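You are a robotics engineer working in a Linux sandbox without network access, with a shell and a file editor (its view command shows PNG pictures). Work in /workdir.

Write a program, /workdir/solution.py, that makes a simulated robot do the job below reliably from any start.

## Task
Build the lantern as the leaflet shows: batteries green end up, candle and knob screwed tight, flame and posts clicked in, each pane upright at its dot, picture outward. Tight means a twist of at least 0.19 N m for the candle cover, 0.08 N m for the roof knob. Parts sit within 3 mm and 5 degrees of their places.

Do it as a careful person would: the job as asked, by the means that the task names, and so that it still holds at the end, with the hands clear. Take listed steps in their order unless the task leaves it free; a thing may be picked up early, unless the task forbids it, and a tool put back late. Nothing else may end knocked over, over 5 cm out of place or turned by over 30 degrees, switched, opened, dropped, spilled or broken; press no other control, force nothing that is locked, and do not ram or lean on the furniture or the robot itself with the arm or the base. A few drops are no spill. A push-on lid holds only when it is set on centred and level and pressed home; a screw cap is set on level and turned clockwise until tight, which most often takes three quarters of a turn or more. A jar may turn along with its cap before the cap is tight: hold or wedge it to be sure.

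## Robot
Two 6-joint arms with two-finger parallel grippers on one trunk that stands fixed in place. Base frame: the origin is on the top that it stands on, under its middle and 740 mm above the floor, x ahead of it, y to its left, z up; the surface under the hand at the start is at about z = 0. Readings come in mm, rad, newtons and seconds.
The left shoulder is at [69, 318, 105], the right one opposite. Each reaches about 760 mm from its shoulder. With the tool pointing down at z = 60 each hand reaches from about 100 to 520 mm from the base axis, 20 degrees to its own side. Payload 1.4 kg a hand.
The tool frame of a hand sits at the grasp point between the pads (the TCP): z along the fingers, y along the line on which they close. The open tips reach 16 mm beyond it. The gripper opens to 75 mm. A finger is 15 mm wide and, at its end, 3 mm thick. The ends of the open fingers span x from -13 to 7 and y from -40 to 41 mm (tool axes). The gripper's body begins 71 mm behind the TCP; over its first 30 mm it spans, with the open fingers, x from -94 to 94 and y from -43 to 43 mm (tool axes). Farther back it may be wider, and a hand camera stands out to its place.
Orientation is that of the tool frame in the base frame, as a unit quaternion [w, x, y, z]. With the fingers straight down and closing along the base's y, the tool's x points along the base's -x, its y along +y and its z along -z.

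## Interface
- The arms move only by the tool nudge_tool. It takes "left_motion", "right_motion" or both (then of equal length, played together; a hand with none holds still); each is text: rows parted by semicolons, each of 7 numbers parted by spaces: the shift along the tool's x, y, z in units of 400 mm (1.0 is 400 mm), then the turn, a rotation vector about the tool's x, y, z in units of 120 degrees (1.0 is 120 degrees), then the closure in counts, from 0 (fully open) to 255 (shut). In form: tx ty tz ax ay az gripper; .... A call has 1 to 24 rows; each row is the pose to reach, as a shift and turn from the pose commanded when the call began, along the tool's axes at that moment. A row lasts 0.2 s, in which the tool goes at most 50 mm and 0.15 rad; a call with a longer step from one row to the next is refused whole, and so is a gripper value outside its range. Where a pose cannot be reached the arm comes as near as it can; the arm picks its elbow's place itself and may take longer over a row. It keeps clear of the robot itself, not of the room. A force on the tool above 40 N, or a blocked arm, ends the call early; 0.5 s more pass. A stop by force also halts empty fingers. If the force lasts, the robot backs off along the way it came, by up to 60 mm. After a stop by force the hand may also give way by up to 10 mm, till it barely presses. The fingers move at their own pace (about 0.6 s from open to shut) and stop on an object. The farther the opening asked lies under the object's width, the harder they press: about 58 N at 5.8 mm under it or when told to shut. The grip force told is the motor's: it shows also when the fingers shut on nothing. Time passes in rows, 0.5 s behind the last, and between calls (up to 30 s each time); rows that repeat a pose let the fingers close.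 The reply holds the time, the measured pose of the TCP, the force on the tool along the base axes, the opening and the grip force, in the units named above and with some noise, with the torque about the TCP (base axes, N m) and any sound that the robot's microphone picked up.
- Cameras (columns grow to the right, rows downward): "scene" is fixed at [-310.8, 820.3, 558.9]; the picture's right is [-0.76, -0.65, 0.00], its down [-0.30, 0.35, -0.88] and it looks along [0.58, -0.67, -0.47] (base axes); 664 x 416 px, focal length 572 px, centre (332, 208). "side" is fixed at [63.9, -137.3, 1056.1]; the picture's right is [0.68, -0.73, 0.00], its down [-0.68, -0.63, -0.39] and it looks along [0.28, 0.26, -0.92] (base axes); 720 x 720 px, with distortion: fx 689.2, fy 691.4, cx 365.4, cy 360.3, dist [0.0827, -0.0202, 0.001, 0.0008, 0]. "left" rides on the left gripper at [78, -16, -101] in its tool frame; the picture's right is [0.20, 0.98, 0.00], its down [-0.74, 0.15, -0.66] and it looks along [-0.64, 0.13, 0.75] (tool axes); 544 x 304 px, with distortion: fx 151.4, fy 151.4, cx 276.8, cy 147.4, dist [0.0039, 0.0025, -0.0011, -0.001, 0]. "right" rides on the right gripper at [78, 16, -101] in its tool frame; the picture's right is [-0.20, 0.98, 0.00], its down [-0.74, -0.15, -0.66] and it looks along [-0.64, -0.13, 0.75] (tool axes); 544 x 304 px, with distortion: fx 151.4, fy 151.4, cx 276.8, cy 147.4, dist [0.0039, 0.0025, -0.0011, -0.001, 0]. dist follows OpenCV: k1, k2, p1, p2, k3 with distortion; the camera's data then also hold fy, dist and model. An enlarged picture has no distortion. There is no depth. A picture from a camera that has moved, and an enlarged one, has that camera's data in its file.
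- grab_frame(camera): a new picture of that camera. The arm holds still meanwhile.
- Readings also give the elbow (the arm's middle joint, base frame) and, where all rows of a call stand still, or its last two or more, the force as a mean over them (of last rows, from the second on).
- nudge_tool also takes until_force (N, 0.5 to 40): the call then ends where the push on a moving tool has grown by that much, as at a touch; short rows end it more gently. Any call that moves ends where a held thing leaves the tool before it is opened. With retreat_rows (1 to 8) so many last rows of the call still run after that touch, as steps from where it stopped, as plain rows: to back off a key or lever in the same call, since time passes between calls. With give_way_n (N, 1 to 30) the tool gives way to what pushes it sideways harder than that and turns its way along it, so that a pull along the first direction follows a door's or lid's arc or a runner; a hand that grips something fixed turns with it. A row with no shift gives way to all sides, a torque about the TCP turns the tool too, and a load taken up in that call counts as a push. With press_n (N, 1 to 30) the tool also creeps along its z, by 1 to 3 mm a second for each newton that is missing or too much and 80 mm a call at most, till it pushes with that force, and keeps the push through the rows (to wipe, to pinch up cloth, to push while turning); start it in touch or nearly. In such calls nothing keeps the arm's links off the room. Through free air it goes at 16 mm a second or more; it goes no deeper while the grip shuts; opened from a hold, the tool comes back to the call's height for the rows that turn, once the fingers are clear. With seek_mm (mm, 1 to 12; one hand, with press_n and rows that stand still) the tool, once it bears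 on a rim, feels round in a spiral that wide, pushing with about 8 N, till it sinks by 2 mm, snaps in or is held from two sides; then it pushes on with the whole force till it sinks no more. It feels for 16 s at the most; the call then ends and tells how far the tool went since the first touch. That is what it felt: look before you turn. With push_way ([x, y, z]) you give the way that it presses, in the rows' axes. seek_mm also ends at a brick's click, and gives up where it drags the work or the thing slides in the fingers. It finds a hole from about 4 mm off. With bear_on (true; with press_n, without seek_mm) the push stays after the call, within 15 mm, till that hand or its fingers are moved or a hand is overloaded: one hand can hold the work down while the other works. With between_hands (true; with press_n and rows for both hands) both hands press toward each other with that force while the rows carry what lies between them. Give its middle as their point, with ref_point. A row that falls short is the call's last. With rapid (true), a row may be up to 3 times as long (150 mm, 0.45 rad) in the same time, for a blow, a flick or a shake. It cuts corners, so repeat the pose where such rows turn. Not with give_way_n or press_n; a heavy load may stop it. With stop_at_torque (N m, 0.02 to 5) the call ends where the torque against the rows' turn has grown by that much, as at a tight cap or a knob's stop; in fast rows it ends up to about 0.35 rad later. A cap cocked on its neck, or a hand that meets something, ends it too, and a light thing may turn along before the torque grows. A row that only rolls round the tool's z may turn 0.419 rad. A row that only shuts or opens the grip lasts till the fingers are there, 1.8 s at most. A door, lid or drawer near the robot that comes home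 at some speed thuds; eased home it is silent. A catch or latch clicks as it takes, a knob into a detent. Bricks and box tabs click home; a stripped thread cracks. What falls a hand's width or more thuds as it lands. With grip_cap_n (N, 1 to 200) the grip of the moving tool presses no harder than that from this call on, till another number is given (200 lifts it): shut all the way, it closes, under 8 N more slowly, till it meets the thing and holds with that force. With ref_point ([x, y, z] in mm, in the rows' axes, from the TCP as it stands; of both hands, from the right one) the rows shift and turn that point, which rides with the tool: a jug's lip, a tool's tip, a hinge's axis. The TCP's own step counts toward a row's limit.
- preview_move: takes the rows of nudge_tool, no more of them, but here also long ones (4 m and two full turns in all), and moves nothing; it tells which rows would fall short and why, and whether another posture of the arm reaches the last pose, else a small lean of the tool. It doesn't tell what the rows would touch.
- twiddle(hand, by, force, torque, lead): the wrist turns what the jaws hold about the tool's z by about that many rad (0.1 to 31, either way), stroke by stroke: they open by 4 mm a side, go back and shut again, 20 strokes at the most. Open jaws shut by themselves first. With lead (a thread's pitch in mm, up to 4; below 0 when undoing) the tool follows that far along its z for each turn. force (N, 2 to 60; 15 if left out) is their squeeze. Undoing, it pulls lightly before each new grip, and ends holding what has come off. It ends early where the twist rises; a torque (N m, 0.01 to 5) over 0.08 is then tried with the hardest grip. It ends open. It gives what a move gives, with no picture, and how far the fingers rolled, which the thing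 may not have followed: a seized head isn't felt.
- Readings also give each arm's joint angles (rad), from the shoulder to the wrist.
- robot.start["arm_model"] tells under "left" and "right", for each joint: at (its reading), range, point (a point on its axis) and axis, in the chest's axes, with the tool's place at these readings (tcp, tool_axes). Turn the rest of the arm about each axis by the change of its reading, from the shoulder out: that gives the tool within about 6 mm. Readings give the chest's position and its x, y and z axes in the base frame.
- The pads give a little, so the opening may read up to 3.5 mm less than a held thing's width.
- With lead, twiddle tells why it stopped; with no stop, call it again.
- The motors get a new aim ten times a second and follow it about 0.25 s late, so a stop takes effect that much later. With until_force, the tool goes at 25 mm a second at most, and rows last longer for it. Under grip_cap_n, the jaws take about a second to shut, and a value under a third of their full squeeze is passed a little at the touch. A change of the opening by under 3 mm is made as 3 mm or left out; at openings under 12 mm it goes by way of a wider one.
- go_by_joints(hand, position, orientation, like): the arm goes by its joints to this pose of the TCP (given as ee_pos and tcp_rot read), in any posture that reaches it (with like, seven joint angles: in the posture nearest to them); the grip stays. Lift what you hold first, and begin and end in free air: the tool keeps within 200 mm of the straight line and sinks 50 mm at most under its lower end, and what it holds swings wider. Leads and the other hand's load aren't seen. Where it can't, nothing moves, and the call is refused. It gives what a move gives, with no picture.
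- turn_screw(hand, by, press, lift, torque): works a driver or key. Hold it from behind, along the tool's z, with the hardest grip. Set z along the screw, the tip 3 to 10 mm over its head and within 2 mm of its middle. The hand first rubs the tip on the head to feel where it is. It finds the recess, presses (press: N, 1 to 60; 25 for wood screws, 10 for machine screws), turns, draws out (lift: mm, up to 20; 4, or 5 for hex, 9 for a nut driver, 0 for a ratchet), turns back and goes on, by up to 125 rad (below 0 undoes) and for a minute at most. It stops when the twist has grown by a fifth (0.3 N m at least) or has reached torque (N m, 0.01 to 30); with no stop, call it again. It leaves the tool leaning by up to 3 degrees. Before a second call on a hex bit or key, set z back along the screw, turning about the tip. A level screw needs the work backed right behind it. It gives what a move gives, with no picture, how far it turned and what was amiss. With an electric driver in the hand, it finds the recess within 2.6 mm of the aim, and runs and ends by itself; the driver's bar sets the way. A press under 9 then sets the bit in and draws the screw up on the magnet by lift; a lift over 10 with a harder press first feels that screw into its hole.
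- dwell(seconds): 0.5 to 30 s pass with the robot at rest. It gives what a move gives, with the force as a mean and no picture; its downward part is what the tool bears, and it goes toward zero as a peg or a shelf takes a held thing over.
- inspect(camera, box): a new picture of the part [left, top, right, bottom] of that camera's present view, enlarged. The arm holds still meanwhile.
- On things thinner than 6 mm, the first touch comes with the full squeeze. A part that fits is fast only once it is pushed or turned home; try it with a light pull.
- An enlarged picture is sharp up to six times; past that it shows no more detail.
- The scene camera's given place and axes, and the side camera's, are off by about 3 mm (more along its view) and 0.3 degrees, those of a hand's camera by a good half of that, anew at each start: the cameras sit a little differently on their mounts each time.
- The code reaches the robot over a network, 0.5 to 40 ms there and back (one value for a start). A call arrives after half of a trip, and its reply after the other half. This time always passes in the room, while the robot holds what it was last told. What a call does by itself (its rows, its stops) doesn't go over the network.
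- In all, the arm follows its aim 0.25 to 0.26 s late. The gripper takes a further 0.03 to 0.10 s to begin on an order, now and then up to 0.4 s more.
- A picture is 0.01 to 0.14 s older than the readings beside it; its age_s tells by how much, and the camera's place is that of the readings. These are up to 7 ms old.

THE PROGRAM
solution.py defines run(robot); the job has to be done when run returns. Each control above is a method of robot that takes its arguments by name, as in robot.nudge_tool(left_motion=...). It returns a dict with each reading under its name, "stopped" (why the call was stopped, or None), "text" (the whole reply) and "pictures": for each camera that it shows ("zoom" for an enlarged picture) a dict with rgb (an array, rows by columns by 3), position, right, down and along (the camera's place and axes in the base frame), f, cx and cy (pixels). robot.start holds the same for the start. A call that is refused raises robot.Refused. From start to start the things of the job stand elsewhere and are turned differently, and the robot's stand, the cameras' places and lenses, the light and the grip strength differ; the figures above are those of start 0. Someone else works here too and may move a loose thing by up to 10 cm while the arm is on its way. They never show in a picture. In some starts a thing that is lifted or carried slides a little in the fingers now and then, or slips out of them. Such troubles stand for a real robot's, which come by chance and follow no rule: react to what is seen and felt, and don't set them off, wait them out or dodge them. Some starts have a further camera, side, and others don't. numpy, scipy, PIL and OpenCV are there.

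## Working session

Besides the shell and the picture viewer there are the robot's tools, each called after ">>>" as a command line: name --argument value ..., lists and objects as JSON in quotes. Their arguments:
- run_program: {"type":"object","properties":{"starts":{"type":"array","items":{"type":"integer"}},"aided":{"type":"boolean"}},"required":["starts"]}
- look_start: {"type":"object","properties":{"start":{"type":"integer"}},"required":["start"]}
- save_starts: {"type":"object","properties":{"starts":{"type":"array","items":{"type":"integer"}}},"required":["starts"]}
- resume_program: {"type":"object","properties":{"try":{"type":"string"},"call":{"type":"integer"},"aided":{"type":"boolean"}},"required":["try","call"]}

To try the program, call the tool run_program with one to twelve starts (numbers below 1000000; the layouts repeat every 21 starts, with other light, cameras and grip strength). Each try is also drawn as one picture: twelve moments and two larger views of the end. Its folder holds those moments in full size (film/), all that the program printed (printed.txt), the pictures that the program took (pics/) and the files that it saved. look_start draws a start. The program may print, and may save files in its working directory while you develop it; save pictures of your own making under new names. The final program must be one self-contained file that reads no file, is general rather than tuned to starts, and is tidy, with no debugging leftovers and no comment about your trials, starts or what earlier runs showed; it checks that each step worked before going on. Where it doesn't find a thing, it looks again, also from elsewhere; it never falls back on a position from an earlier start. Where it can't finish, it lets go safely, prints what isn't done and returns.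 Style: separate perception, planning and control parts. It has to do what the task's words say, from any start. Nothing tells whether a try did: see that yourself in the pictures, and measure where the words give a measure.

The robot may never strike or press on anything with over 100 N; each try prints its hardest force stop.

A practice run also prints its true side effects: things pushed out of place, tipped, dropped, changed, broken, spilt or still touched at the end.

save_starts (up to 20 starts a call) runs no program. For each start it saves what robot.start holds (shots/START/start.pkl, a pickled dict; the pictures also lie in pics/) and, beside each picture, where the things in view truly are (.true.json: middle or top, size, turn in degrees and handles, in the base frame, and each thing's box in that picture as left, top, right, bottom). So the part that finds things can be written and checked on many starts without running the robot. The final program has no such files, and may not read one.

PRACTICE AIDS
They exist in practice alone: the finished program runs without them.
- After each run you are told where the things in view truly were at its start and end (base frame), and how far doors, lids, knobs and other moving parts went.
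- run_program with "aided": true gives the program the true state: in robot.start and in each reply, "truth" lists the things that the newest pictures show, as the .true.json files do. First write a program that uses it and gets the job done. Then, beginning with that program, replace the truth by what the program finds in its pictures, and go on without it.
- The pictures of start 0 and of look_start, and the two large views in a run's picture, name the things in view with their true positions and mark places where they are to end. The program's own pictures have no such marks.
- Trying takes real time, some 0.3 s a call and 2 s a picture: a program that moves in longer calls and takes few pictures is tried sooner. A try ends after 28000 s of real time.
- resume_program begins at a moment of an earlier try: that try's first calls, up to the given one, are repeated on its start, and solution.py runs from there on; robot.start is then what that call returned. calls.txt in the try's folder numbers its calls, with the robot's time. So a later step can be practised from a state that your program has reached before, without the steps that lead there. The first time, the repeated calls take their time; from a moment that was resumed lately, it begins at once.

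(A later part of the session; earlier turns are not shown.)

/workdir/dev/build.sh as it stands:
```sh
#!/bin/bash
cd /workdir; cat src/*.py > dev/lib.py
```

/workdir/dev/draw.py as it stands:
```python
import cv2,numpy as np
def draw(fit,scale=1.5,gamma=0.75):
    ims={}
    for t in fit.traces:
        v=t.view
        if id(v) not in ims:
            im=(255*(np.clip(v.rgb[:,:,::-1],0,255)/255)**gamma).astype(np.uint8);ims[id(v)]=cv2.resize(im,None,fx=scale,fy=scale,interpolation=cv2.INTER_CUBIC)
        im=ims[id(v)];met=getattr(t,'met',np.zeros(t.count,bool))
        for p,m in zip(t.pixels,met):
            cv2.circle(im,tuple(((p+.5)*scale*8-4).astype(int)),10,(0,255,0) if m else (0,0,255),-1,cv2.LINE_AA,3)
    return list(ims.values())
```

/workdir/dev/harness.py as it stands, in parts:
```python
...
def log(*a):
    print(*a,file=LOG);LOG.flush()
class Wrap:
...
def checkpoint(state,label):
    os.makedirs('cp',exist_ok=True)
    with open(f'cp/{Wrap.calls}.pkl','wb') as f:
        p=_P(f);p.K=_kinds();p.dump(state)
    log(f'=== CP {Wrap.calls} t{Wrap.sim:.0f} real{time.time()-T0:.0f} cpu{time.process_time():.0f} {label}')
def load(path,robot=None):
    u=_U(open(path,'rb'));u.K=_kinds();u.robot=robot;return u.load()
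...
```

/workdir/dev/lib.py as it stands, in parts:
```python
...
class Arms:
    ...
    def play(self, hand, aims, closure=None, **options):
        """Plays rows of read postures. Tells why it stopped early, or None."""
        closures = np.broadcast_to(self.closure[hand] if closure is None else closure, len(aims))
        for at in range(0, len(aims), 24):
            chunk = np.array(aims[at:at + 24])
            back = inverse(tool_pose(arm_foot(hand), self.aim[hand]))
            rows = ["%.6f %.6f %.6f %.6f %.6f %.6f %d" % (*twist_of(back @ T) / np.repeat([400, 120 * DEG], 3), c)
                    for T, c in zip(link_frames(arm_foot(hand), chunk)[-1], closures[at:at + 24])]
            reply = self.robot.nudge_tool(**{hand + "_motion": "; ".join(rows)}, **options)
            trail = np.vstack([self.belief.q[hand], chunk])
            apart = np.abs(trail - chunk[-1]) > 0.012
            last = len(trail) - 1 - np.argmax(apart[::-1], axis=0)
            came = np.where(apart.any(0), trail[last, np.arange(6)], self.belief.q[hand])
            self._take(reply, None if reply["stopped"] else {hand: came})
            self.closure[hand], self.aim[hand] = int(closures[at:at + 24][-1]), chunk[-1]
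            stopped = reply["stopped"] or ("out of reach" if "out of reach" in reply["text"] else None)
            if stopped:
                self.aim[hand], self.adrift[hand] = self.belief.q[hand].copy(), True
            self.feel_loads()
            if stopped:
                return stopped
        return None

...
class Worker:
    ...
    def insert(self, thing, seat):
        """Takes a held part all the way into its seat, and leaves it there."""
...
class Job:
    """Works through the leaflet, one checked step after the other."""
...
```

```bash
cd /workdir && cat > dev/whole.py <<'EOF'
import sys,traceback,time;sys.path.insert(0,'/workdir/dev')
import lib,harness
from harness import log
_complete=lib.Job.complete
def complete(self,kind,seat):
    _complete(self,kind,seat);log(f'=== t{harness.Wrap.sim:.0f} c{harness.Wrap.calls} real{time.time()-harness.T0:.0f} cpu{time.process_time():.0f} {self.doing}')
lib.Job.complete=complete
_mend=lib.Job.mend
def mend(self,trouble,seat):
    log(''.join(traceback.format_tb(trouble.__traceback__)).count('\n')*'' + ' < '.join(f'{f.name}:{f.lineno}' for f in traceback.extract_tb(trouble.__traceback__)[::-1]))
    try: harness.checkpoint((self.belief,seat),'trouble')
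    except Exception as e: log('no checkpoint',e)
    _mend(self,trouble,seat)
lib.Job.mend=mend
def run(robot):
    robot=harness.Wrap(robot)
    try: lib.run(robot)
    except Exception:
        log(traceback.format_exc());raise
    log(f'=== END t{harness.Wrap.sim:.0f} c{harness.Wrap.calls} real{time.time()-harness.T0:.0f} cpu{time.process_time():.0f}')
EOF
cp dev/whole.py solution.py && dev/build.sh && df -h /workdir | tail -1 && du -sh runs
```

```text
/dev/vda        252G  4.9G   77G   7% /
3.0G	runs
```

>>> run_program --starts '[126,127,128]'

```text
start 126: the program ran to its end; ended at 1438 s after 1703 calls; force stops 0; side effects: none; picture: runs/029_start126/film.png
truly, at the start (base frame, mm): lantern base middle [221.0, 150.0, 19.0], turned -102.0 degrees; battery middle [282.0, -222.0, 25.0], turned -90.0 degrees; battery middle [339.0, 188.0, 25.0], turned -105.0 degrees; battery middle [167.0, 41.0, 25.0], turned -52.0 degrees; giraffe pane middle [173.0, 376.0, 60.0], turned -118.0 degrees; fish pane middle [304.0, 443.0, 60.0], turned -118.0 degrees; flower pane middle [234.0, 480.0, 60.0], turned -118.0 degrees; butterfly pane middle [248.0, 337.0, 60.0], turned -118.0 degrees; top frame middle [469.0, -102.0, 22.0], turned -74.0 degrees; lantern roof middle [475.0, 148.0, 35.0], turned -83.0 degrees; candle cover middle [103.0, -57.0, 31.0], turned -174.0 degrees; flame tip middle [330.0, -76.0, 6.0], turned 18.0 degrees; lantern post middle [463.0, 445.0, 71.0], turned -114.0 degrees; lantern post middle [443.0, 397.0, 71.0], turned -114.0 degrees; lantern post middle [422.0, 350.0, 71.0], turned -114.0 degrees; lantern post middle [401.0, 302.0, 71.0], turned -114.0 degrees
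truly, at the end (base frame, mm): lantern base middle [292.0, 184.0, 19.0], turned -18.0 degrees; battery middle [292.0, 184.0, 49.0], turned -52.0 degrees; battery middle [276.0, 189.0, 49.0], turned 26.0 degrees; giraffe pane middle [277.0, 138.0, 79.0], turned -18.0 degrees; fish pane middle [338.0, 170.0, 79.0], turned 72.0 degrees; flower pane middle [306.0, 230.0, 79.0], turned 162.0 degrees; butterfly pane middle [246.0, 199.0, 79.0], turned -108.0 degrees; top frame middle [292.0, 184.0, 138.0], turned 71.0 degrees; lantern roof middle [292.0, 184.0, 170.0], turned 70.0 degrees; candle cover middle [292.0, 184.0, 55.0], turned 123.0 degrees; flame tip middle [292.0, 184.0, 97.0], turned -156.0 degrees; lantern post middle [231.0, 154.0, 77.0], turned -108.0 degrees; lantern post middle [261.0, 245.0, 77.0], turned -19.0 degrees; lantern post middle [352.0, 215.0, 77.0], turned -19.0 degrees; lantern post middle [322.0, 124.0, 77.0], turned -18.0 degrees; roof knob middle [292.0, 184.0, 208.0], turned -177.0 degrees
Not done: roof knob and the steps after it (the knob does not come to sit right).

start 127: the program crashed; ended at 961 s after 1114 calls; force stops 0; side effects: none; picture: runs/029_start127/film.png
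truly, at the start (base frame, mm): lantern base middle [233.0, 188.0, 19.0], turned -8.0 degrees; battery middle [181.0, 44.0, 25.0], turned 73.0 degrees; battery middle [129.0, 14.0, 25.0], turned 53.0 degrees; battery middle [331.0, -78.0, 25.0], turned -104.0 degrees; giraffe pane middle [286.0, 352.0, 60.0], turned -96.0 degrees; fish pane middle [382.0, 463.0, 60.0], turned -96.0 degrees; flower pane middle [302.0, 470.0, 60.0], turned -96.0 degrees; butterfly pane middle [370.0, 343.0, 60.0], turned -96.0 degrees; top frame middle [442.0, -164.0, 22.0], turned -119.0 degrees; lantern roof middle [432.0, 150.0, 35.0], turned -154.0 degrees; candle cover middle [473.0, -23.0, 31.0], turned -11.0 degrees; flame tip middle [124.0, -56.0, 6.0], turned 68.0 degrees; lantern post middle [509.0, 490.0, 71.0], turned -82.0 degrees; lantern post middle [516.0, 438.0, 71.0], turned -82.0 degrees; lantern post middle [523.0, 387.0, 71.0], turned -82.0 degrees; lantern post middle [530.0, 335.0, 71.0], turned -82.0 degrees
truly, at the end (base frame, mm): lantern base middle [234.0, 168.0, 19.0], turned -108.0 degrees; battery middle [238.0, 184.0, 49.0], turned 30.0 degrees; battery middle [233.0, 168.0, 49.0], turned -6.0 degrees; battery middle [228.0, 152.0, 49.0], turned -171.0 degrees; giraffe pane middle [187.0, 183.0, 79.0], turned -108.0 degrees; fish pane middle [219.0, 122.0, 79.0], turned -17.0 degrees; flower pane middle [279.0, 153.0, 79.0], turned 73.0 degrees; butterfly pane middle [249.0, 214.0, 79.0], turned 162.0 degrees; top frame middle [234.0, 168.0, 138.0], turned -108.0 degrees; lantern roof middle [234.0, 167.0, 170.0], turned -108.0 degrees; candle cover middle [234.0, 168.0, 55.0], turned 104.0 degrees; flame tip middle [234.0, 168.0, 97.0], turned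 -166.0 degrees; lantern post middle [202.0, 228.0, 77.0], turned 162.0 degrees; lantern post middle [294.0, 199.0, 77.0], turned 163.0 degrees; lantern post middle [173.0, 137.0, 77.0], turned 162.0 degrees; lantern post middle [265.0, 108.0, 77.0], turned 161.0 degrees
Traceback (most recent call last):
  File "solution.py", line 17, in run
    try: lib.run(robot)
         ~~~~~~~^^^^^^^
  File "/workdir/dev/lib.py", line 2754, in run
    job.build()
    ~~~~~~~~~^^
  File "/workdir/dev/lib.py", line 2662, in build
    self.complete(kind, seat)
    ~~~~~~~~~~~~~^^^^^^^^^^^^
  File "solution.py", line 6, in complete
    _complete(self,kind,seat);log(f'=== t{harness.Wrap.sim:.0f} c{harness.Wrap.calls} real{time.time()-harness.T0:.0f} cpu{time.process_time():.0f} {self.doing}')
    ~~~~~~~~~^^^^^^^^^^^^^^^^
  File "/workdir/dev/lib.py", line 2686, in complete
    self.advance(kind, seat, len(troubles))
    ~~~~~~~~~~~~^^^^^^^^^^^^^^^^^^^^^^^^^^^
  File "/workdir/dev/lib.py", line 2710, in advance
    (cost, hand, grip), thing = min(((plan_transfer(belief, t, seat), t) for t in things), key=lambda plan: plan[0][0])
                                ~~~^^^^^^^^^^^^^^^^^^^^^^^^^^^^^^^^^^^^^^^^^^^^^^^^^^^^^^^^^^^^^^^^^^^^^^^^^^^^^^^^^^^^
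ValueError: min() iterable argument is empty

start 128: the program crashed; ended at 1019 s after 1201 calls; force stops 0; side effects: none; picture: runs/029_start128/film.png
truly, at the start (base frame, mm): lantern base middle [264.0, 161.0, 19.0], turned 75.0 degrees; battery middle [425.0, 266.0, 25.0], turned -45.0 degrees; battery middle [446.0, 232.0, 25.0], turned -4.0 degrees; battery middle [374.0, -64.0, 25.0], turned -23.0 degrees; giraffe pane middle [283.0, 362.0, 60.0], turned -95.0 degrees; fish pane middle [378.0, 474.0, 60.0], turned -95.0 degrees; flower pane middle [298.0, 481.0, 60.0], turned -95.0 degrees; butterfly pane middle [367.0, 355.0, 60.0], turned -95.0 degrees; top frame middle [474.0, -175.0, 22.0], turned -97.0 degrees; lantern roof middle [458.0, 53.0, 35.0], turned -83.0 degrees; candle cover middle [143.0, -62.0, 31.0], turned 121.0 degrees; flame tip middle [348.0, -234.0, 6.0], turned 99.0 degrees; lantern post middle [492.0, 478.0, 71.0], turned -102.0 degrees; lantern post middle [481.0, 428.0, 71.0], turned -102.0 degrees; lantern post middle [470.0, 377.0, 71.0], turned -102.0 degrees; lantern post middle [460.0, 326.0, 71.0], turned -102.0 degrees
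truly, at the end (base frame, mm): lantern base middle [281.0, 172.0, 19.0], turned -86.0 degrees; battery middle [282.0, 155.0, 49.0], turned 153.0 degrees; battery middle [281.0, 172.0, 49.0], turned 177.0 degrees; battery middle [280.0, 188.0, 49.0], turned -141.0 degrees; giraffe pane middle [233.0, 168.0, 79.0], turned -86.0 degrees; fish pane middle [285.0, 125.0, 79.0], turned 4.0 degrees; flower pane middle [329.0, 176.0, 79.0], turned 94.0 degrees; butterfly pane middle [278.0, 220.0, 79.0], turned -176.0 degrees; top frame middle [282.0, 172.0, 138.0], turned 4.0 degrees; lantern roof middle [282.0, 172.0, 170.0], turned -86.0 degrees; candle cover middle [281.0, 172.0, 55.0], turned -177.0 degrees; flame tip middle [281.0, 172.0, 96.0], turned 67.0 degrees; lantern post middle [230.0, 217.0, 77.0], turned 94.0 degrees; lantern post middle [326.0, 224.0, 77.0], turned 95.0 degrees; lantern post middle [333.0, 128.0, 77.0], turned 95.0 degrees; lantern post middle [237.0, 121.0, 77.0], turned 94.0 degrees
Traceback (most recent call last):
  File "solution.py", line 17, in run
    try: lib.run(robot)
         ~~~~~~~^^^^^^^
  File "/workdir/dev/lib.py", line 2754, in run
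    job.build()
    ~~~~~~~~~^^
  File "/workdir/dev/lib.py", line 2662, in build
    self.complete(kind, seat)
    ~~~~~~~~~~~~~^^^^^^^^^^^^
  File "solution.py", line 6, in complete
    _complete(self,kind,seat);log(f'=== t{harness.Wrap.sim:.0f} c{harness.Wrap.calls} real{time.time()-harness.T0:.0f} cpu{time.process_time():.0f} {self.doing}')
    ~~~~~~~~~^^^^^^^^^^^^^^^^
  File "/workdir/dev/lib.py", line 2686, in complete
    self.advance(kind, seat, len(troubles))
    ~~~~~~~~~~~~^^^^^^^^^^^^^^^^^^^^^^^^^^^
  File "/workdir/dev/lib.py", line 2710, in advance
    (cost, hand, grip), thing = min(((plan_transfer(belief, t, seat), t) for t in things), key=lambda plan: plan[0][0])
                                ~~~^^^^^^^^^^^^^^^^^^^^^^^^^^^^^^^^^^^^^^^^^^^^^^^^^^^^^^^^^^^^^^^^^^^^^^^^^^^^^^^^^^^^
ValueError: min() iterable argument is empty
```

```bash
cd /workdir && for r in 029_start126 029_start127 029_start128; do echo "#### $r"; grep -E '^===|TROUBLE|jolted| < |found|plan|detour|slid|again' runs/$r/log.txt | sed 's/  */ /g' | cut -c1-260; done | head -170
```

```text
#### 029_start126
 found [('top frame', [464.0, -103.0, 18.0], np.float64(3.4)), ('candle cover', [97.0, -59.0, 0.0], np.float64(3.3)), ('bar', [257.0, -87.0, -0.0], np.float64(2.6)), ('battery', [276.0, -224.0, -0.0], np.float64(2.2)), ('base', [215.0, 149.0, -0.0], np.float64
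 plan battery 0.06 left 12 [-2.69 0.72 52.29]
=== t101 c165 real142 cpu24 middle battery
 plan battery 0.84 right 22 [-1.08 -4.04 51.68]
=== t130 c200 real178 cpu25 second battery
 plan battery 0.51 right 42 [-6.33 -1.7 49.79]
 jolted battery 0.6444444444444445 0.8571428571428571
=== t202 c325 real288 cpu29 third battery
 plan candle cover 0.12 left 10 [-0.94 3.5 51.28]
=== t297 c446 real442 cpu33 candle cover
 plan flame 6.85 left 76 [-12.45 0. 18.93]
 detour 7.35 10.16
 jolted flame 0.14583333333333334 0.9375
 jolted flame 0.5384615384615384 0.7272727272727273
 jolted candle cover 0.20689655172413793 0.6206896551724138
 jolted candle cover 0.20689655172413793 0.6206896551724138
 jolted candle cover 0.6428571428571429 0.9642857142857143
 jolted flame 0.42857142857142855 0.7727272727272727
 jolted candle cover 0.3103448275862069 0.9
 jolted flame 0.3870967741935484 0.8
=== t382 c579 real581 cpu40 flame
 plan post 0.1 left 12 [ 0. 3.74 101.15]
=== t417 c618 real628 cpu42 post 1
 plan post 0.13 left 22 [ 0. 4.23 100.46]
=== t447 c656 real672 cpu43 post 2
 plan post 0.13 left 22 [ -0. 4.23 100.46]
=== t478 c694 real720 cpu44 post 3
 plan post 0.19 left 22 [ -4.23 0. 100.46]
=== t514 c733 real775 cpu45 post 4
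 plan giraffe pane inf left 16 [-10.24 0. 68.29]
 detour 1.11 inf
 slid [2.57 0.03]
 plan giraffe pane 0.2 left 28 [-1.79 0. 87.4 ]
=== t570 c793 real852 cpu47 giraffe pane
 plan fish pane inf left 16 [-10.24 0. 68.29]
 detour 1.1 inf
 slid [1.95 0.03]
 plan fish pane 0.16 left 28 [-1.79 -0. 87.4 ]
=== t625 c853 real927 cpu50 fish pane
 plan flower pane inf left 16 [-10.24 0. 68.29]
 detour 1.06 inf
 slid [4.43 0.02]
 plan flower pane 0.13 left 28 [-1.79 0. 87.4 ]
=== t680 c913 real1017 cpu53 flower pane
 plan butterfly pane inf left 16 [-10.24 0. 68.29]
 detour 1.6 inf
 slid [3.77 0.04]
 plan butterfly pane 0.25 left 28 [-1.79 0. 87.4 ]
=== t736 c973 real1110 cpu56 butterfly pane
 plan top frame 0.17 right 32 [48. -2.55 11.84]
=== t763 c1008 real1148 cpu57 top frame
 plan roof 0.46 left 22 [-0. 4.18 61.68]
=== t794 c1043 real1194 cpu58 roof
 plan knob 4.32 left 22 [-2.07 3.59 20.1 ]
 detour 4.82 8.02
 jolted knob 0.6888888888888889 0.8888888888888888
 jolted roof 0.20930232558139536 0.9814814814814815
 again knob 1.0198756854761508 [0.04 2.35]
 TROUBLE roof knob Trouble('the left hand was stopped: out of reach')
hover:2098 < let_go:2266 < release:2275 < fasten:2398 < refit:2423 < advance:2706 < complete:2686
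=== CP 1375 t1125 real2131 cpu68 trouble
 again knob 0.7807459467115496 [0. 2.93]
 jolted roof 0.2857142857142857 0.9534883720930233
 again knob 1.1149431168296724 [0.35 2.09]
 again knob 1.0051434994442396 [0.28 2.42]
 again knob 0.993547967392822 [0.34 2.41]
 TROUBLE roof knob Trouble('the left hand was stopped: out of reach')
hover:2098 < let_go:2266 < release:2275 < fasten:2398 < refit:2423 < advance:2706 < complete:2686
=== CP 1497 t1229 real2408 cpu71 trouble
 again knob 0.7346609912724704 [0. 3.15]
 jolted roof 0.4166666666666667 0.7714285714285715
 again knob 1.0780280733652916 [0.2 2.26]
 TROUBLE roof knob Trouble('the left hand was stopped: out of reach')
hover:2098 < let_go:2266 < release:2275 < fasten:2398 < refit:2423 < advance:2706 < complete:2686
=== CP 1550 t1278 real2536 cpu73 trouble
 again knob 0.8694925647322329 [0. 2.73]
 TROUBLE roof knob Trouble('the left hand was stopped: out of reach')
hover:2098 < let_go:2266 < release:2275 < fasten:2398 < refit:2423 < advance:2706 < complete:2686
=== CP 1570 t1300 real2591 cpu74 trouble
 again knob 0.877856912520781 [0. 2.7]
 jolted roof 0.3142857142857143 0.7777777777777778
 jolted roof 0.2127659574468085 0.9024390243902439
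 again knob 1.0558427094029943 [0.42 2.31]
 TROUBLE roof knob Trouble('the left hand was stopped: out of reach')
hover:2098 < let_go:2266 < release:2275 < fasten:2398 < refit:2423 < advance:2706 < complete:2686
=== CP 1649 t1380 real2823 cpu77 trouble
 again knob 0.8061147322127882 [0. 2.88]
 jolted roof 0.24444444444444444 0.775
 again knob 1.0837105349979999 [0.11 2.22]
 TROUBLE roof knob Trouble('the left hand was stopped: out of reach')
=== END t1438 c1703 real2952 cpu78
#### 029_start127
 found [('pane rack', [334.0, 407.0, 0.0], np.float64(2.9)), ('top frame', [441.0, -165.0, 18.0], np.float64(2.9)), ('base', [232.0, 187.0, -0.0], np.float64(2.9)), ('post rack', [520.0, 412.0, -0.0], np.float64(2.8)), ('candle cover', [473.0, -24.0, -0.0], np
 plan battery 0.06 left 12 [-0.72 2.69 52.29]
=== t96 c154 real133 cpu22 middle battery
 plan battery 0.54 left 42 [-3.28 5.68 49.79]
=== t125 c189 real169 cpu23 second battery
 plan battery 0.82 left 12 [-1.39 2.41 52.29]
=== t153 c224 real204 cpu23 third battery
 plan candle cover 0.2 right 30 [-3.92 -2.26 49.84]
 jolted base 0.01639344262295082 0.8507462686567164
=== t274 c388 real405 cpu29 candle cover
 plan flame inf left 90 [-13.03 0. 14.2 ]
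 detour inf 10.06
 plan flame 5.87 right 76 [-12.45 0. 18.93]
 detour 6.37 9.75
 jolted candle cover 0.029411764705882353 0.927536231884058
 jolted flame 0.037037037037037035 0.6904761904761905
=== t350 c455 real504 cpu33 flame
 plan post 0.17 left 32 [-0. 4.59 99.68]
=== t383 c490 real550 cpu34 post 1
 plan post 0.14 left 32 [ 0. 4.59 99.68]
=== t419 c529 real605 cpu35 post 2
 plan post 3.57 left 22 [ -0. 4.23 100.46]
 detour 0.75 inf
 slid [2.67 0.02]
 plan post 0.18 left 32 [ 0. 4.59 99.68]
 again post 0.10337773805775999 [0.15 1.31]
=== t495 c608 real723 cpu37 post 3
 plan post 0.28 left 32 [ 0. 4.59 99.68]
=== t534 c648 real784 cpu38 post 4
 plan giraffe pane inf left 16 [-10.24 -0. 68.29]
 detour 3.21 inf
 slid [2.67 0.25]
 slid [1.57 0.03]
 plan giraffe pane 0.77 left 28 [-1.79 -0. 87.4 ]
=== t606 c723 real885 cpu42 giraffe pane
 plan fish pane inf left 16 [-10.24 0. 68.29]
 detour 1.34 inf
 slid [1.82 0.02]
 plan fish pane 0.5 left 28 [-1.79 0. 87.4 ]
=== t661 c782 real970 cpu44 fish pane
 plan flower pane inf left 16 [-10.24 0. 68.29]
 detour 1.37 inf
 slid [6.17 0.28]
 slid [2.07 0.02]
 plan flower pane 0.46 left 34 [-1.88 0. 86.96]
=== t726 c856 real1083 cpu47 flower pane
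 plan butterfly pane inf left 16 [-10.24 0. 68.29]
 detour 2.62 inf
 slid [3.64 0.27]
 slid [0.85 0.02]
 plan butterfly pane 1.7 left 34 [-1.88 0. 86.96]
=== t800 c931 real1203 cpu50 butterfly pane
 plan top frame 0.22 right 32 [ 2.55 48. 11.84]
=== t829 c969 real1251 cpu51 top frame
 plan roof 0.57 left 32 [ 0. 5.45 60.84]
=== t859 c1004 real1298 cpu52 roof
 plan knob 4.92 right 36 [-6.83 0. 18.75]
 detour 5.42 8.26
 TROUBLE roof knob Lost('lost sight of the knob')
shut:2247 < regrip:2476 < screw:2511 < fasten:2395 < insert:2409 < advance:2698 < complete:2686
=== CP 1078 t918 real1466 cpu55 trouble
 (cost, hand, grip), thing = min(((plan_transfer(belief, t, seat), t) for t in things), key=lambda plan: plan[0][0])
#### 029_start128
 found [('top frame', [475.0, -178.0, 18.0], np.float64(3.0)), ('post rack', [479.0, 399.0, -0.0], np.float64(2.8)), ('base', [266.0, 159.0, -0.0], np.float64(2.7)), ('battery', [449.0, 229.0, -0.0], np.float64(2.6)), ('pane rack', [333.0, 416.0, 0.0], np.floa
 plan battery 0.06 left 12 [-2.69 0.72 52.29]
=== t90 c154 real133 cpu22 middle battery
 plan battery 0.47 right 42 [-5.68 -3.28 49.79]
=== t117 c192 real166 cpu23 second battery
 plan battery 0.74 left 0 [ 0.26 0.97 52.69]
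=== t147 c227 real203 cpu24 third battery
 plan candle cover 0.12 left 10 [-0.94 3.5 51.28]
=== t237 c342 real342 cpu27 candle cover
 plan flame inf left 90 [-13.03 -0. 14.2 ]
 detour inf 10.3
 plan flame 5.89 right 76 [-12.45 -0. 18.93]
 detour 6.39 9.72
=== t301 c403 real420 cpu30 flame
```

```bash
cd /workdir && for r in 029_start126 029_start127 029_start128; do echo "#### $r"; awk '/plan knob/{p=1} p' runs/$r/log.txt | grep -v '^  [cv][0-9]' | sed 's/  */ /g' | cut -c1-120 | awk '/^ (aim|down|lower|push|screw|tighten)/{printf "%s",$0;n=1;next}{if(n)print "";n=0;print}END{print ""}' | head -12 | cut -c1-2200; done
```

```text
#### 029_start126
 plan knob 4.32 left 22 [-2.07 3.59 20.1 ]
 detour 4.82 8.02
 jolted knob 0.6888888888888889 0.8888888888888888
 aim [1.5 4.57] aim [1.4 4.48] down [ 0.33 -1.91] screw [0.9 0.9 0.05 7.73] screw [1.7 1.7 0. 7.5] screw [1.7 1.7 0.05 7.24] screw [1.7 1.7 0.07 7.03] screw [1.7 1.7 0.04 6.71] screw [1.7 1.69 0.07 6.42] screw [1.8 1.79 0.09 6.22] screw [1.8 1.8 0.04 6.03] screw [1.7 1.7 0.08 5.66] screw [ 1.7 1.69 -0.02 5.54] screw [1.8 1.79 0.06 5.15] screw [1.8 1.79 0.04 4.92] screw [1.8 1.79 0.05 4.61] screw [1.7 1.7 0.06 4.38] screw [1.8 1.79 0.08 4.11] screw [1.8 1.8 0.07 3.84] screw [1.8 1.79 0.06 3.52] screw [1.8 1.79 0.09 3.27] screw [1.8 1.79 0.05 2.97] screw [1.9 1.9 0.01 2.63] screw [1.8 1.8 0.02 2.37]
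 jolted roof 0.20930232558139536 0.9814814814814815
 screw [1.9 1.67 0.36 2.16] screw [1.6 1.61 0.38 2.35] screw [0.3 0.17 0.32 2.39] screw [0.2 0.01 0.34 2.39]
 again knob 1.0198756854761508 [0.04 2.35]
 TROUBLE roof knob Trouble('the left hand was stopped: out of reach')
hover:2098 < let_go:2266 < release:2275 < fasten:2398 < refit:2423 < advance:2706 < complete:2686
=== CP 1375 t1125 real2131 cpu68 trouble
 again knob 0.7807459467115496 [0. 2.93]
 jolted roof 0.2857142857142857 0.9534883720930233
#### 029_start127
 plan knob 4.92 right 36 [-6.83 0. 18.75]
 detour 5.42 8.26
 aim [2.52 2.94] aim [0.61 0.54] down [ 0.31 -1.17] screw [0.6 0.6 0.08 8.57] screw [1. 1. 0.04 8.33] screw [1. 1.01 0.05 8.16] screw [1. 1. 0.1 7.91]
 TROUBLE roof knob Lost('lost sight of the knob')
shut:2247 < regrip:2476 < screw:2511 < fasten:2395 < insert:2409 < advance:2698 < complete:2686
=== CP 1078 t918 real1466 cpu55 trouble
 bearings ['pane rack', 'post rack'] [48.15 82.76] [54 58] 13.7
 bearings ['post rack'] [91.38] [58] 3.4
 sight post rack 0.91 58 [520.78 411.15 -0.23]
 sight pane rack 0.59 54 [334.61 406.59 0.2 ]
 hunch base 0.38 [281.43 236.8 0. ]
 hunch base 0.36 [239.43 236.8 0. ]
#### 029_start128
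 plan knob 4.47 left 29 [-5.34 1.43 19.51]
 detour 4.97 8.1
 aim [1.91 7.97] aim [1.4 4.96] down [ 0.64 -1.48] screw [0.9 0.89 0.1 7.99] screw [1.7 1.69 0.07 7.64] screw [1.7 1.69 0.1 7.32] screw [1.6 1.6 0.09 7.04] screw [1.6 1.59 0.07 6.78] screw [1.6 1.6 0.01 6.52] screw [1.7 1.69 0.04 6.38] screw [1.6 1.59 0.08 6.09] screw [1.6 1.59 0.06 5.86] screw [1.6 1.59 0.08 5.53] screw [1.6 1.59 0.08 5.2 ] screw [1.6 1.6 0.09 4.93] screw [1.6 1.59 0.1 4.77] screw [1.6 1.59 0.06 4.61] screw [1.6 1.59 0.09 4.36] screw [1.6 1.59 0.03 4.08] screw [1.6 1.59 0.09 3.69] screw [1.5 1.49 0.06 3.6 ]
 TROUBLE roof knob Lost('lost sight of the knob')
shut:2247 < regrip:2476 < screw:2511 < fasten:2395 < insert:2409 < advance:2698 < complete:2686
=== CP 1156 t976 real1760 cpu57 trouble
 bearings ['post rack'] [100.] [29] 1.4
 sight post rack 1.0 29 [478.13 398.57 -0.34]
 hunch base 0.4 [290.94 159.45 0. ]
 hunch base 0.35 [170.94 105.45 0. ]
 hunch base 0.34 [254.94 63.45 0. ]
 bearings ['post rack', 'pane rack'] [90.58 39.07] [58 46] 0.8
```

View /workdir/runs/029_start126/film.png

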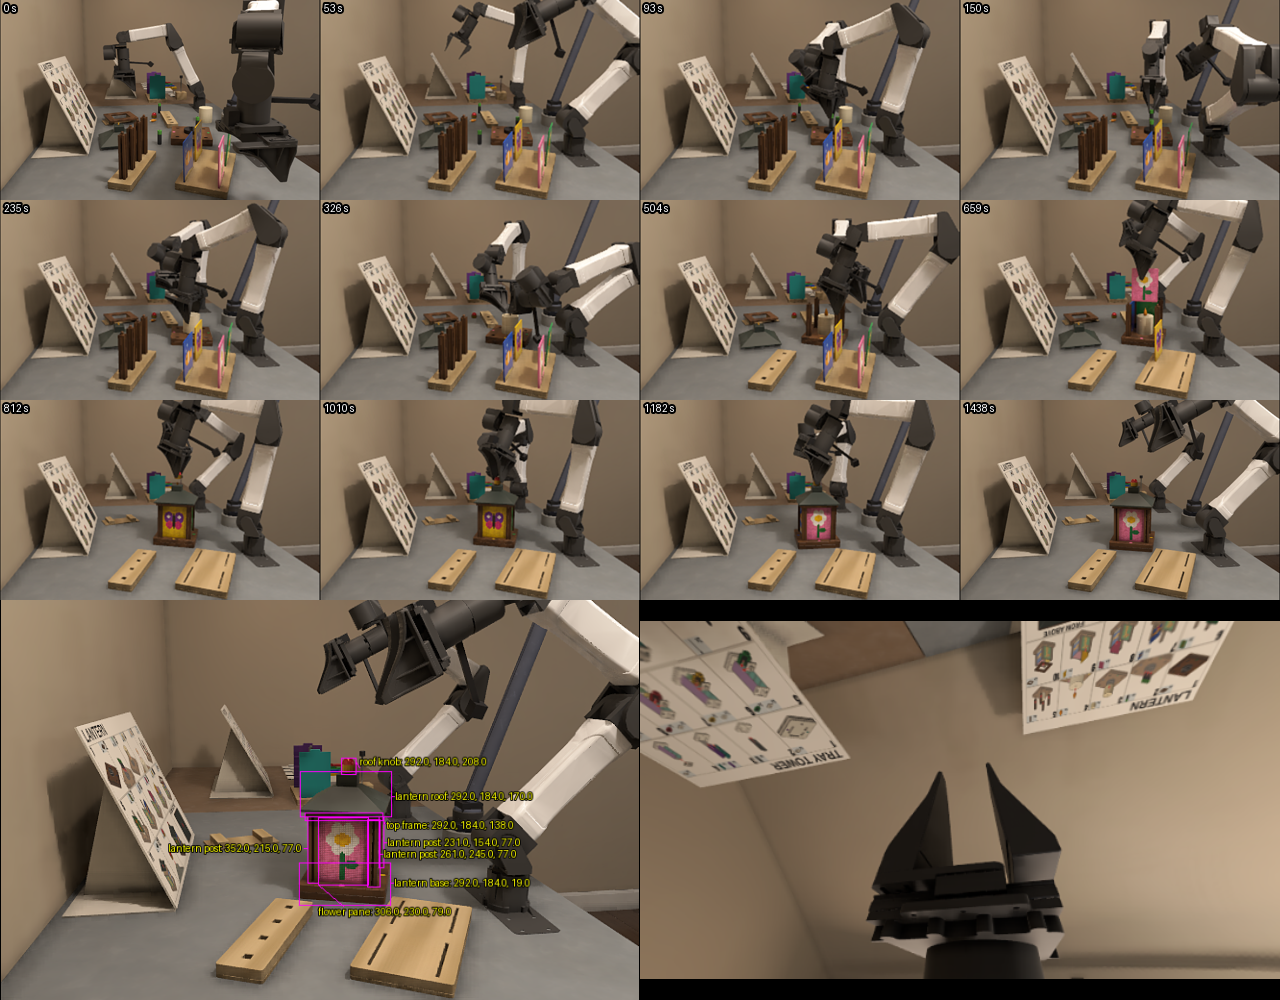

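```bash
cd /workdir && grep -h -o 'heard[^|]*' runs/029_start12*/log.txt | sort | uniq -c; python3 - <<'EOF'
import json,glob
n=0
for f in sorted(glob.glob('/workdir/shots/*/pics/*.true.json')):
    d=json.load(open(f))
    L=d if isinstance(d,list) else d.get('things',d)
    for t in L:
        if 'knob' in t['name'] and n<8: print(f[15:40],{k:v for k,v in t.items() if k!='box'});n+=1
EOF
ls runs/029_start126 runs/029_start126/film; grep -n -A14 'screw \[1.8  1.8  0.02' runs/029_start126/log.txt | sed 's/  */ /g' | cut -c1-200 | head -5; awk '/plan knob/{p=1} p' runs/029_start127/log.txt | sed 's/  */ /g; s/nudge_tool //' | cut -c1-170 | grep -B26 -m1 TROUBLE
```

```text
     14 heard: snap
      1 heard: snap 
runs/029_start126:
calls.txt
cp
dbg
film
film.png
log.txt
pics
printed.txt
solution.py

runs/029_start126/film:
00_0s.png
01_53s.png
02_93s.png
03_150s.png
04_235s.png
05_326s.png
06_504s.png
07_659s.png
08_812s.png
09_1010s.png
10_1182s.png
11_1438s.png
1647: screw [1.8 1.8 0.02 2.37]
1648- c1313 t1067.3 nudge_tool left rows2 pos [269.7, 155.4, 223.7] F [0.0, 0.4, 0.1] M [-0.02, -0.05, 0.02] w 22.7 57.7 
1649- v1314_629 right f515 knob:0.96 roof:0.93 n [24, 42] chi 0.3
1650- v1315_630 left f506 knob:0.91 roof:0.92 n [32, 26] chi 1.0
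1651- c1316 t1068.3 nudge_tool left rows1 pos [269.7, 155.3, 223.6] F [-0.8, -0.1, 0.0] M [0.01, -0.02, 0.01] w 40.7 0.1 
 c1055 t901.6 right rows10 pos [222.6, 171.7, 241.1] F [-0.3, -5.6, -0.4] M [0.13, 0.01, 0.05] w 22.2 60.0 
 v1056_462 left f488 knob:0.92 roof:0.65 n [26, 26] chi 0.7
 v1057_463 right f529 knob:0.88 roof:0.64 n [41, 39] chi 0.7
 screw [1. 1.01 0.05 8.16]
 c1058 t903.0 right rows3 pos [223.5, 172.4, 242.1] F [-1.0, -6.3, -4.6] M [0.08, 0.05, 0.1] w 22.2 59.8 
 v1059_464 left f483 knob:0.92 roof:0.56 n [26, 27] chi 0.4
 v1060_465 right f509 knob:0.90 roof:0.70 n [41, 40] chi 0.5
 c1061 t904.1 right rows1 pos [223.5, 172.3, 242.2] F [0.2, 1.4, -0.4] M [-0.01, 0.02, 0.0] w 41.4 0.0 
 c1062 t906.5 right rows9 pos [227.0, 169.4, 243.9] F [3.2, 7.2, 4.1] M [-0.12, 0.01, -0.09] w 41.4 0.1 
 v1063_466 left f488 knob:0.87 roof:0.63 n [45, 27] chi 0.7
 v1064_467 right f522 knob:0.73 roof:0.73 n [45, 48] chi 3.4
 c1065 t907.5 right rows1 pos [227.7, 169.0, 243.1] F [-3.9, -6.3, -6.0] M [0.03, -0.02, -0.08] w 41.4 0.0 
 c1066 t908.4 right rows1 pos [228.2, 169.8, 244.0] F [1.4, 1.9, 1.1] M [0.05, -0.03, 0.0] w 19.6 59.9 
 c1067 t911.0 right rows10 pos [223.0, 172.8, 243.0] F [1.6, 1.1, 4.6] M [0.02, -0.02, 0.1] w 19.6 59.7 
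 v1068_468 left f483 knob:0.96 roof:0.63 n [27, 27] chi 0.2
 v1069_469 right f519 knob:0.90 roof:0.66 n [41, 35] chi 2.9
 screw [1. 1. 0.1 7.91]
 c1070 t912.4 right rows3 pos [223.5, 172.9, 244.2] F [3.3, 8.0, 6.1] M [-0.12, 0.09, 0.1] w 19.6 59.7 
 v1071_470 left f483 knob:0.86 roof:0.63 n [29, 27] chi 0.8
 v1072_471 right f506 knob:0.93 roof:0.76 n [42, 37] chi 0.5
 c1073 t913.5 right rows1 pos [222.5, 172.9, 245.0] F [0.2, -0.3, -0.1] M [0.02, -0.01, 0.02] w 40.3 0.1 
 c1074 t916.1 right rows10 pos [226.5, 169.3, 247.7] F [-4.5, -7.7, -6.7] M [0.03, -0.03, -0.04] w 40.3 0.1 
 v1075_472 left f483 knob:0.93 roof:0.54 n [45, 26] chi 0.2
 v1076_473 right f516 knob:0.84 roof:0.67 n [45, 48] chi 1.0
 c1077 t917.0 right rows1 pos [227.9, 170.1, 245.6] F [-1.3, -2.7, -2.3] M [0.03, -0.01, -0.02] w 40.3 0.1 
 c1078 t918.0 right rows1 pos [227.9, 174.2, 250.4] F [0.6, 1.0, 1.6] M [0.08, 0.02, 0.05] w 0.0 40.6 STOP stopped in row 1 (right hand): the held thing left the tool; th
 TROUBLE roof knob Lost('lost sight of the knob')
```

```bash
cd /workdir && awk '/plan knob/{p=1} p' runs/029_start128/log.txt | sed 's/  */ /g; s/nudge_tool //' | cut -c1-170 | grep -B24 -m1 TROUBLE; echo; awk '/plan knob/{p=1} p' runs/029_start126/log.txt | sed 's/  */ /g; s/nudge_tool //' | cut -c1-330 | grep -B3 -m1 TROUBLE
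```

```text
 v1135_511 left f539 knob:0.94 roof:0.94 n [32, 35] chi 0.5
 screw [1.6 1.59 0.09 3.69]
 c1136 t958.9 left rows2 pos [282.3, 182.0, 219.5] F [-1.4, 0.1, -0.5] M [-0.03, -0.06, 0.03] w 22.3 58.9 
 v1137_512 right f497 knob:0.91 roof:0.93 n [34, 59] chi 0.4
 v1138_513 left f543 knob:0.97 roof:0.83 n [32, 36] chi 0.4
 c1139 t960.0 left rows1 pos [282.7, 181.8, 219.7] F [-0.5, -0.9, -0.6] M [0.03, 0.01, 0.01] w 41.3 0.1 
 c1140 t963.5 left rows15 pos [275.7, 176.4, 220.3] F [-0.9, 2.4, -2.4] M [-0.04, -0.01, -0.09] w 41.3 0.1 
 v1141_514 right f494 knob:0.94 roof:0.88 n [16, 58] chi 2.2
 v1142_515 left f525 knob:0.93 roof:0.94 n [45, 36] chi 0.8
 c1143 t964.3 left rows1 pos [276.9, 176.0, 219.3] F [-1.2, 0.0, 1.1] M [0.06, 0.05, 0.04] w 41.3 0.1 
 c1144 t965.3 left rows1 pos [276.5, 175.5, 219.3] F [-0.2, 0.9, 0.0] M [-0.04, -0.03, 0.02] w 22.3 59.0 
 c1145 t968.8 left rows15 pos [281.8, 181.1, 220.0] F [-3.4, 0.2, 0.6] M [-0.09, -0.14, 0.06] w 22.3 59.3 
 v1146_516 right f497 knob:0.97 roof:0.90 n [34, 59] chi 0.6
 v1147_517 left f532 knob:0.94 roof:0.89 n [33, 35] chi 0.3
 screw [1.5 1.49 0.06 3.6 ]
 c1148 t969.9 left rows2 pos [282.2, 181.2, 220.3] F [0.3, 0.2, -0.9] M [-0.02, -0.09, -0.01] w 22.3 58.9 
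 v1149_518 right f494 knob:0.94 roof:0.90 n [34, 59] chi 0.8
 v1150_519 left f535 knob:0.97 roof:0.83 n [32, 36] chi 1.1
 c1151 t970.9 left rows1 pos [282.2, 181.2, 220.1] F [-0.8, 0.9, -1.3] M [0.03, 0.02, 0.03] w 41.1 0.0 
 c1152 t974.4 left rows15 pos [275.4, 174.6, 219.5] F [-0.3, 1.1, -1.1] M [-0.05, -0.01, -0.04] w 41.1 0.0 
 v1153_520 right f494 knob:0.86 roof:0.90 n [14, 58] chi 1.3
 v1154_521 left f529 knob:0.80 roof:0.94 n [45, 36] chi 0.6
 c1155 t975.3 left rows1 pos [276.2, 175.2, 219.9] F [-0.9, 0.6, -1.2] M [-0.01, 0.03, 0.02] w 41.1 0.1 
 c1156 t976.2 left rows1 pos [275.3, 175.7, 223.7] F [-1.6, -0.3, 3.1] M [0.05, -0.07, 0.03] w 17.7 59.1 
 TROUBLE roof knob Lost('lost sight of the knob')

 c1373 t1122.5 left rows2 pos [273.7, 163.9, 219.6] F [-1.1, -0.1, 0.6] M [0.01, 0.0, 0.01] w 22.7 57.7 
 c1374 t1123.5 left rows1 pos [273.5, 164.0, 219.5] F [1.0, -1.1, 0.3] M [0.0, -0.02, 0.04] w 32.6 0.1 
 c1375 t1124.8 left rows4 pos [273.3, 163.5, 243.7] F [-0.7, -0.4, 0.1] M [0.02, -0.02, 0.02] w 32.6 0.0 left hand out of reach, approached as far as the arm can: row 4 (row 4: joint 4 at its end (1 is at the shoulder); short by 10.0 mm and 0.0 rad)
 TROUBLE roof knob Trouble('the left hand was stopped: out of reach')
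```

```bash
cd /workdir && grep -rh -A12 'knob' --include=*.true.json shots runs/028_start113 2>/dev/null | head -0; python3 - <<'EOF'
import json,glob
seen=set()
for f in sorted(glob.glob('/workdir/shots/*/*/*.true.json')+glob.glob('/workdir/shots/*/*.true.json')):
    d=json.load(open(f))
    L=d if isinstance(d,list) else next(v for v in d.values() if isinstance(v,list))
    for t in L:
        if t['name'] not in seen or 'knob' in t['name']: seen.add(t['name']);print(f[15:40],{k:v for k,v in t.items() if k!='box'})
EOF
ls runs/029_start126/pics | tail -5; ls runs/029_start126/pics | wc -l; ls runs/029_start126/dbg | awk '$0>"1335" && $0<"1365"'
```

```text
0/pics/000_left.true.json {'name': 'lantern base', 'centre': [221.0, 150.0, 19.0], 'size': [140.0, 140.0, 38.0], 'yaw': -102.0, 'tilt': 0, 'foot_top_z': [0.0, 38.0]}
0/pics/000_left.true.json {'name': 'battery', 'centre': [282.0, -222.0, 25.0], 'size': [14.0, 14.0, 50.0], 'yaw': -90.0, 'tilt': 0, 'foot_top_z': [0.0, 51.0]}
0/pics/000_left.true.json {'name': 'giraffe pane', 'centre': [173.0, 376.0, 60.0], 'size': [86.0, 3.0, 109.0], 'yaw': -118.0, 'tilt': 2, 'foot_top_z': [5.0, 114.0]}
0/pics/000_left.true.json {'name': 'fish pane', 'centre': [304.0, 443.0, 60.0], 'size': [86.0, 3.0, 109.0], 'yaw': -118.0, 'tilt': 2, 'foot_top_z': [5.0, 114.0]}
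0/pics/000_left.true.json {'name': 'flower pane', 'centre': [234.0, 480.0, 60.0], 'size': [86.0, 3.0, 109.0], 'yaw': -118.0, 'tilt': 3, 'foot_top_z': [5.0, 114.0]}
0/pics/000_left.true.json {'name': 'butterfly pane', 'centre': [248.0, 337.0, 60.0], 'size': [86.0, 3.0, 109.0], 'yaw': -118.0, 'tilt': 2, 'foot_top_z': [5.0, 114.0]}
0/pics/000_left.true.json {'name': 'top frame', 'centre': [469.0, -102.0, 22.0], 'size': [122.0, 122.0, 8.0], 'yaw': -74.0, 'tilt': 0, 'foot_top_z': [18.0, 26.0]}
0/pics/000_left.true.json {'name': 'lantern roof', 'centre': [475.0, 148.0, 35.0], 'size': [132.0, 132.0, 70.0], 'yaw': -83.0, 'tilt': 0, 'foot_top_z': [0.0, 70.0]}
0/pics/000_left.true.json {'name': 'candle cover', 'centre': [103.0, -57.0, 31.0], 'size': [58.0, 58.0, 62.0], 'yaw': -174.0, 'tilt': 0, 'foot_top_z': [0.0, 62.0]}
0/pics/000_left.true.json {'name': 'flame tip', 'centre': [330.0, -76.0, 6.0], 'size': [13.0, 13.0, 34.0], 'yaw': 18.0, 'tilt': 89, 'foot_top_z': [0.0, 13.0]}
0/pics/000_left.true.json {'name': 'lantern post', 'centre': [463.0, 445.0, 71.0], 'size': [16.0, 16.0, 128.0], 'yaw': -114.0, 'tilt': 0, 'foot_top_z': [7.0, 136.0]}
995_zoom.png
997_zoom.json
997_zoom.png
998_zoom.json
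998_zoom.png
1832
1335_639.jpg
1336_640.jpg
1338_641.jpg
1339_642.jpg
1341_643.jpg
1342_644.jpg
1345_645.jpg
1346_646.jpg
1350_647.jpg
1351_648.jpg
1355_649.jpg
1356_650.jpg
1359_651.jpg
1361_652.jpg
1363_653.jpg
```

```bash
cd /workdir && python3 - <<'EOF'
import cv2,numpy as np,glob
r='runs/029_start126/'
ims=[cv2.imread(r+f'pics/{n}_zoom.png') for n in (1341,1342,1355,1356)]
print([i.shape for i in ims])
ims=[cv2.resize(i,(640,int(640*i.shape[0]/i.shape[1]))) for i in ims]
cv2.imwrite('view/a.jpg',np.vstack([np.hstack(ims[:2]),np.hstack(ims[2:])]))
EOF
cat runs/029_start126/printed.txt | head; grep -h 'knob' runs/02[67]_start0/printed.txt | head -3 | cut -c1-300; sed 's/  */ /g; s/nudge_tool //' runs/029_start126/log.txt | awk '/c1322 /{p=1} p{print;n++} n>42{exit}' | cut -c1-130
```

```text
Not done: roof knob and the steps after it (the knob does not come to sit right).
lib.Trouble: the knob does not go in
lib.Lost: lost sight of the knob
 c1322 t1078.7 left rows19 pos [270.0, 156.8, 222.6] F [-2.0, -0.7, 0.6] M [0.0, -0.13, 0.36] w 22.4 58.1 
 jolted roof 0.20930232558139536 0.9814814814814815
 v1323_633 right f518 knob:0.91 roof:0.98 n [23, 43] chi 4.9
 v1324_634 left f522 knob:0.97 roof:0.96 n [32, 25] chi 0.5
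 screw [1.9 1.67 0.36 2.16]
 c1325 t1079.6 left rows1 pos [269.9, 156.5, 223.2] F [1.4, 0.7, 1.1] M [-0.07, -0.03, -0.02] w 22.4 57.4 
 v1326_635 right f522 knob:0.87 roof:0.98 n [23, 52] chi 0.8
 v1327_636 left f500 knob:0.94 roof:0.88 n [32, 26] chi 0.6
 c1328 t1080.7 left rows1 pos [269.5, 156.4, 222.6] F [3.3, -0.7, 2.1] M [0.02, -0.01, -0.01] w 40.5 0.1 
 c1329 t1085.0 left rows19 pos [267.9, 147.1, 220.5] F [1.2, 1.0, 1.0] M [-0.01, 0.03, -0.08] w 40.5 0.0 
 v1330_637 right f519 knob:0.78 roof:0.90 n [45, 41] chi 0.4
 v1331_638 left f506 knob:0.91 roof:0.94 n [45, 36] chi 0.7
 c1332 t1085.9 left rows1 pos [267.8, 146.9, 221.2] F [-0.2, 2.6, -2.8] M [-0.06, -0.03, -0.03] w 40.5 0.2 
 c1333 t1086.9 left rows1 pos [267.6, 147.2, 221.5] F [1.8, 0.1, 0.0] M [-0.02, -0.05, -0.02] w 22.9 58.0 
 c1334 t1090.6 left rows16 pos [268.8, 158.8, 222.6] F [0.3, -1.4, 4.3] M [0.11, -0.1, 0.38] w 22.7 58.4 
 v1335_639 right f519 knob:0.84 roof:0.98 n [19, 54] chi 2.4
 v1336_640 left f515 knob:0.88 roof:1.00 n [32, 32] chi 1.1
 screw [1.6 1.61 0.38 2.35]
 c1337 t1091.9 left rows3 pos [269.9, 161.9, 222.2] F [-3.8, 0.7, 0.0] M [0.08, -0.17, 0.32] w 22.4 58.1 
 v1338_641 right f522 knob:0.67 roof:0.98 n [24, 63] chi 1.2
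 v1339_642 left f519 knob:0.97 roof:0.93 n [29, 28] chi 1.9
 screw [0.3 0.17 0.32 2.39]
 c1340 t1092.8 left rows1 pos [269.7, 162.0, 223.0] F [0.7, 0.1, 0.7] M [-0.04, 0.0, 0.0] w 22.4 57.9 
 v1341_643 right f522 knob:0.67 roof:0.98 n [24, 61] chi 0.7
 v1342_644 left f509 knob:0.97 roof:1.00 n [29, 31] chi 0.7
 c1343 t1093.9 left rows1 pos [269.5, 161.8, 222.9] F [-0.3, 0.6, -0.1] M [0.02, 0.0, 0.03] w 40.5 0.0 
 c1344 t1098.1 left rows18 pos [267.3, 151.0, 220.8] F [0.5, -0.5, -1.0] M [0.02, -0.07, -0.04] w 40.5 0.0 
 v1345_645 right f522 knob:0.84 roof:0.96 n [45, 55] chi 0.4
 v1346_646 left f506 knob:0.89 roof:0.94 n [45, 35] chi 1.0
 c1347 t1099.0 left rows1 pos [268.0, 151.3, 220.7] F [2.5, 0.2, 2.4] M [-0.02, 0.08, -0.01] w 40.5 0.1 
 c1348 t1099.9 left rows1 pos [267.9, 151.1, 220.9] F [1.7, 0.4, 0.3] M [-0.05, 0.04, -0.03] w 22.9 58.0 
 c1349 t1100.8 left rows2 pos [267.4, 154.3, 220.7] F [0.7, -2.9, 7.3] M [0.18, 0.11, 0.34] w 22.9 58.5 
 v1350_647 right f522 knob:1.00 roof:0.95 n [23, 62] chi 3.9
 v1351_648 left f519 knob:0.87 roof:0.97 n [31, 32] chi 0.6
 screw [0.2 0.01 0.34 2.39]
 c1352 t1101.9 left rows2 pos [267.8, 154.7, 221.1] F [0.4, -1.5, 1.4] M [0.19, 0.1, 0.12] w 22.9 57.6 
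 c1353 t1102.9 left rows1 pos [267.0, 154.0, 220.9] F [0.3, 0.2, -0.6] M [-0.02, 0.04, -0.03] w 31.9 0.0 
 c1354 t1104.2 left rows4 pos [267.9, 154.6, 256.8] F [-0.7, 1.2, -2.7] M [-0.05, -0.02, -0.01] w 31.9 0.2 
 v1355_649 left f477 knob:0.89 roof:0.95 n [45, 40] chi 1.1
 v1356_650 right f523 knob:0.91 roof:0.94 n [45, 62] chi 1.0
 again knob 1.0198756854761508 [0.04 2.35]
 c1357 t1108.1 right rows16 pos [261.8, -298.8, 328.9] F [1.1, 0.4, 0.4] M [0.02, -0.03, 0.02] w 34.5 0.1 
 c1358 t1110.7 left rows10 pos [266.4, 157.9, 254.6] F [-0.1, -0.5, 1.6] M [0.03, -0.01, 0.03] w 40.9 0.0 [ WARN:0@0.007] global loadsave.cpp:275 findDecoder imread_('runs/029_start126/pics/1341_zoom.png'): can't open/read file: check file path/integrity
[ WARN:0@0.007] global loadsave.cpp:275 findDecoder imread_('runs/029_start126/pics/1342_zoom.png'): can't open/read file: check file path/integrity
[ WARN:0@0.007] global loadsave.cpp:275 findDecoder imread_('runs/029_start126/pics/1355_zoom.png'): can't open/read file: check file path/integrity
Traceback (most recent call last):
  File "<stdin>", line 4, in <module>
AttributeError: 'NoneType' object has no attribute 'shape'
```

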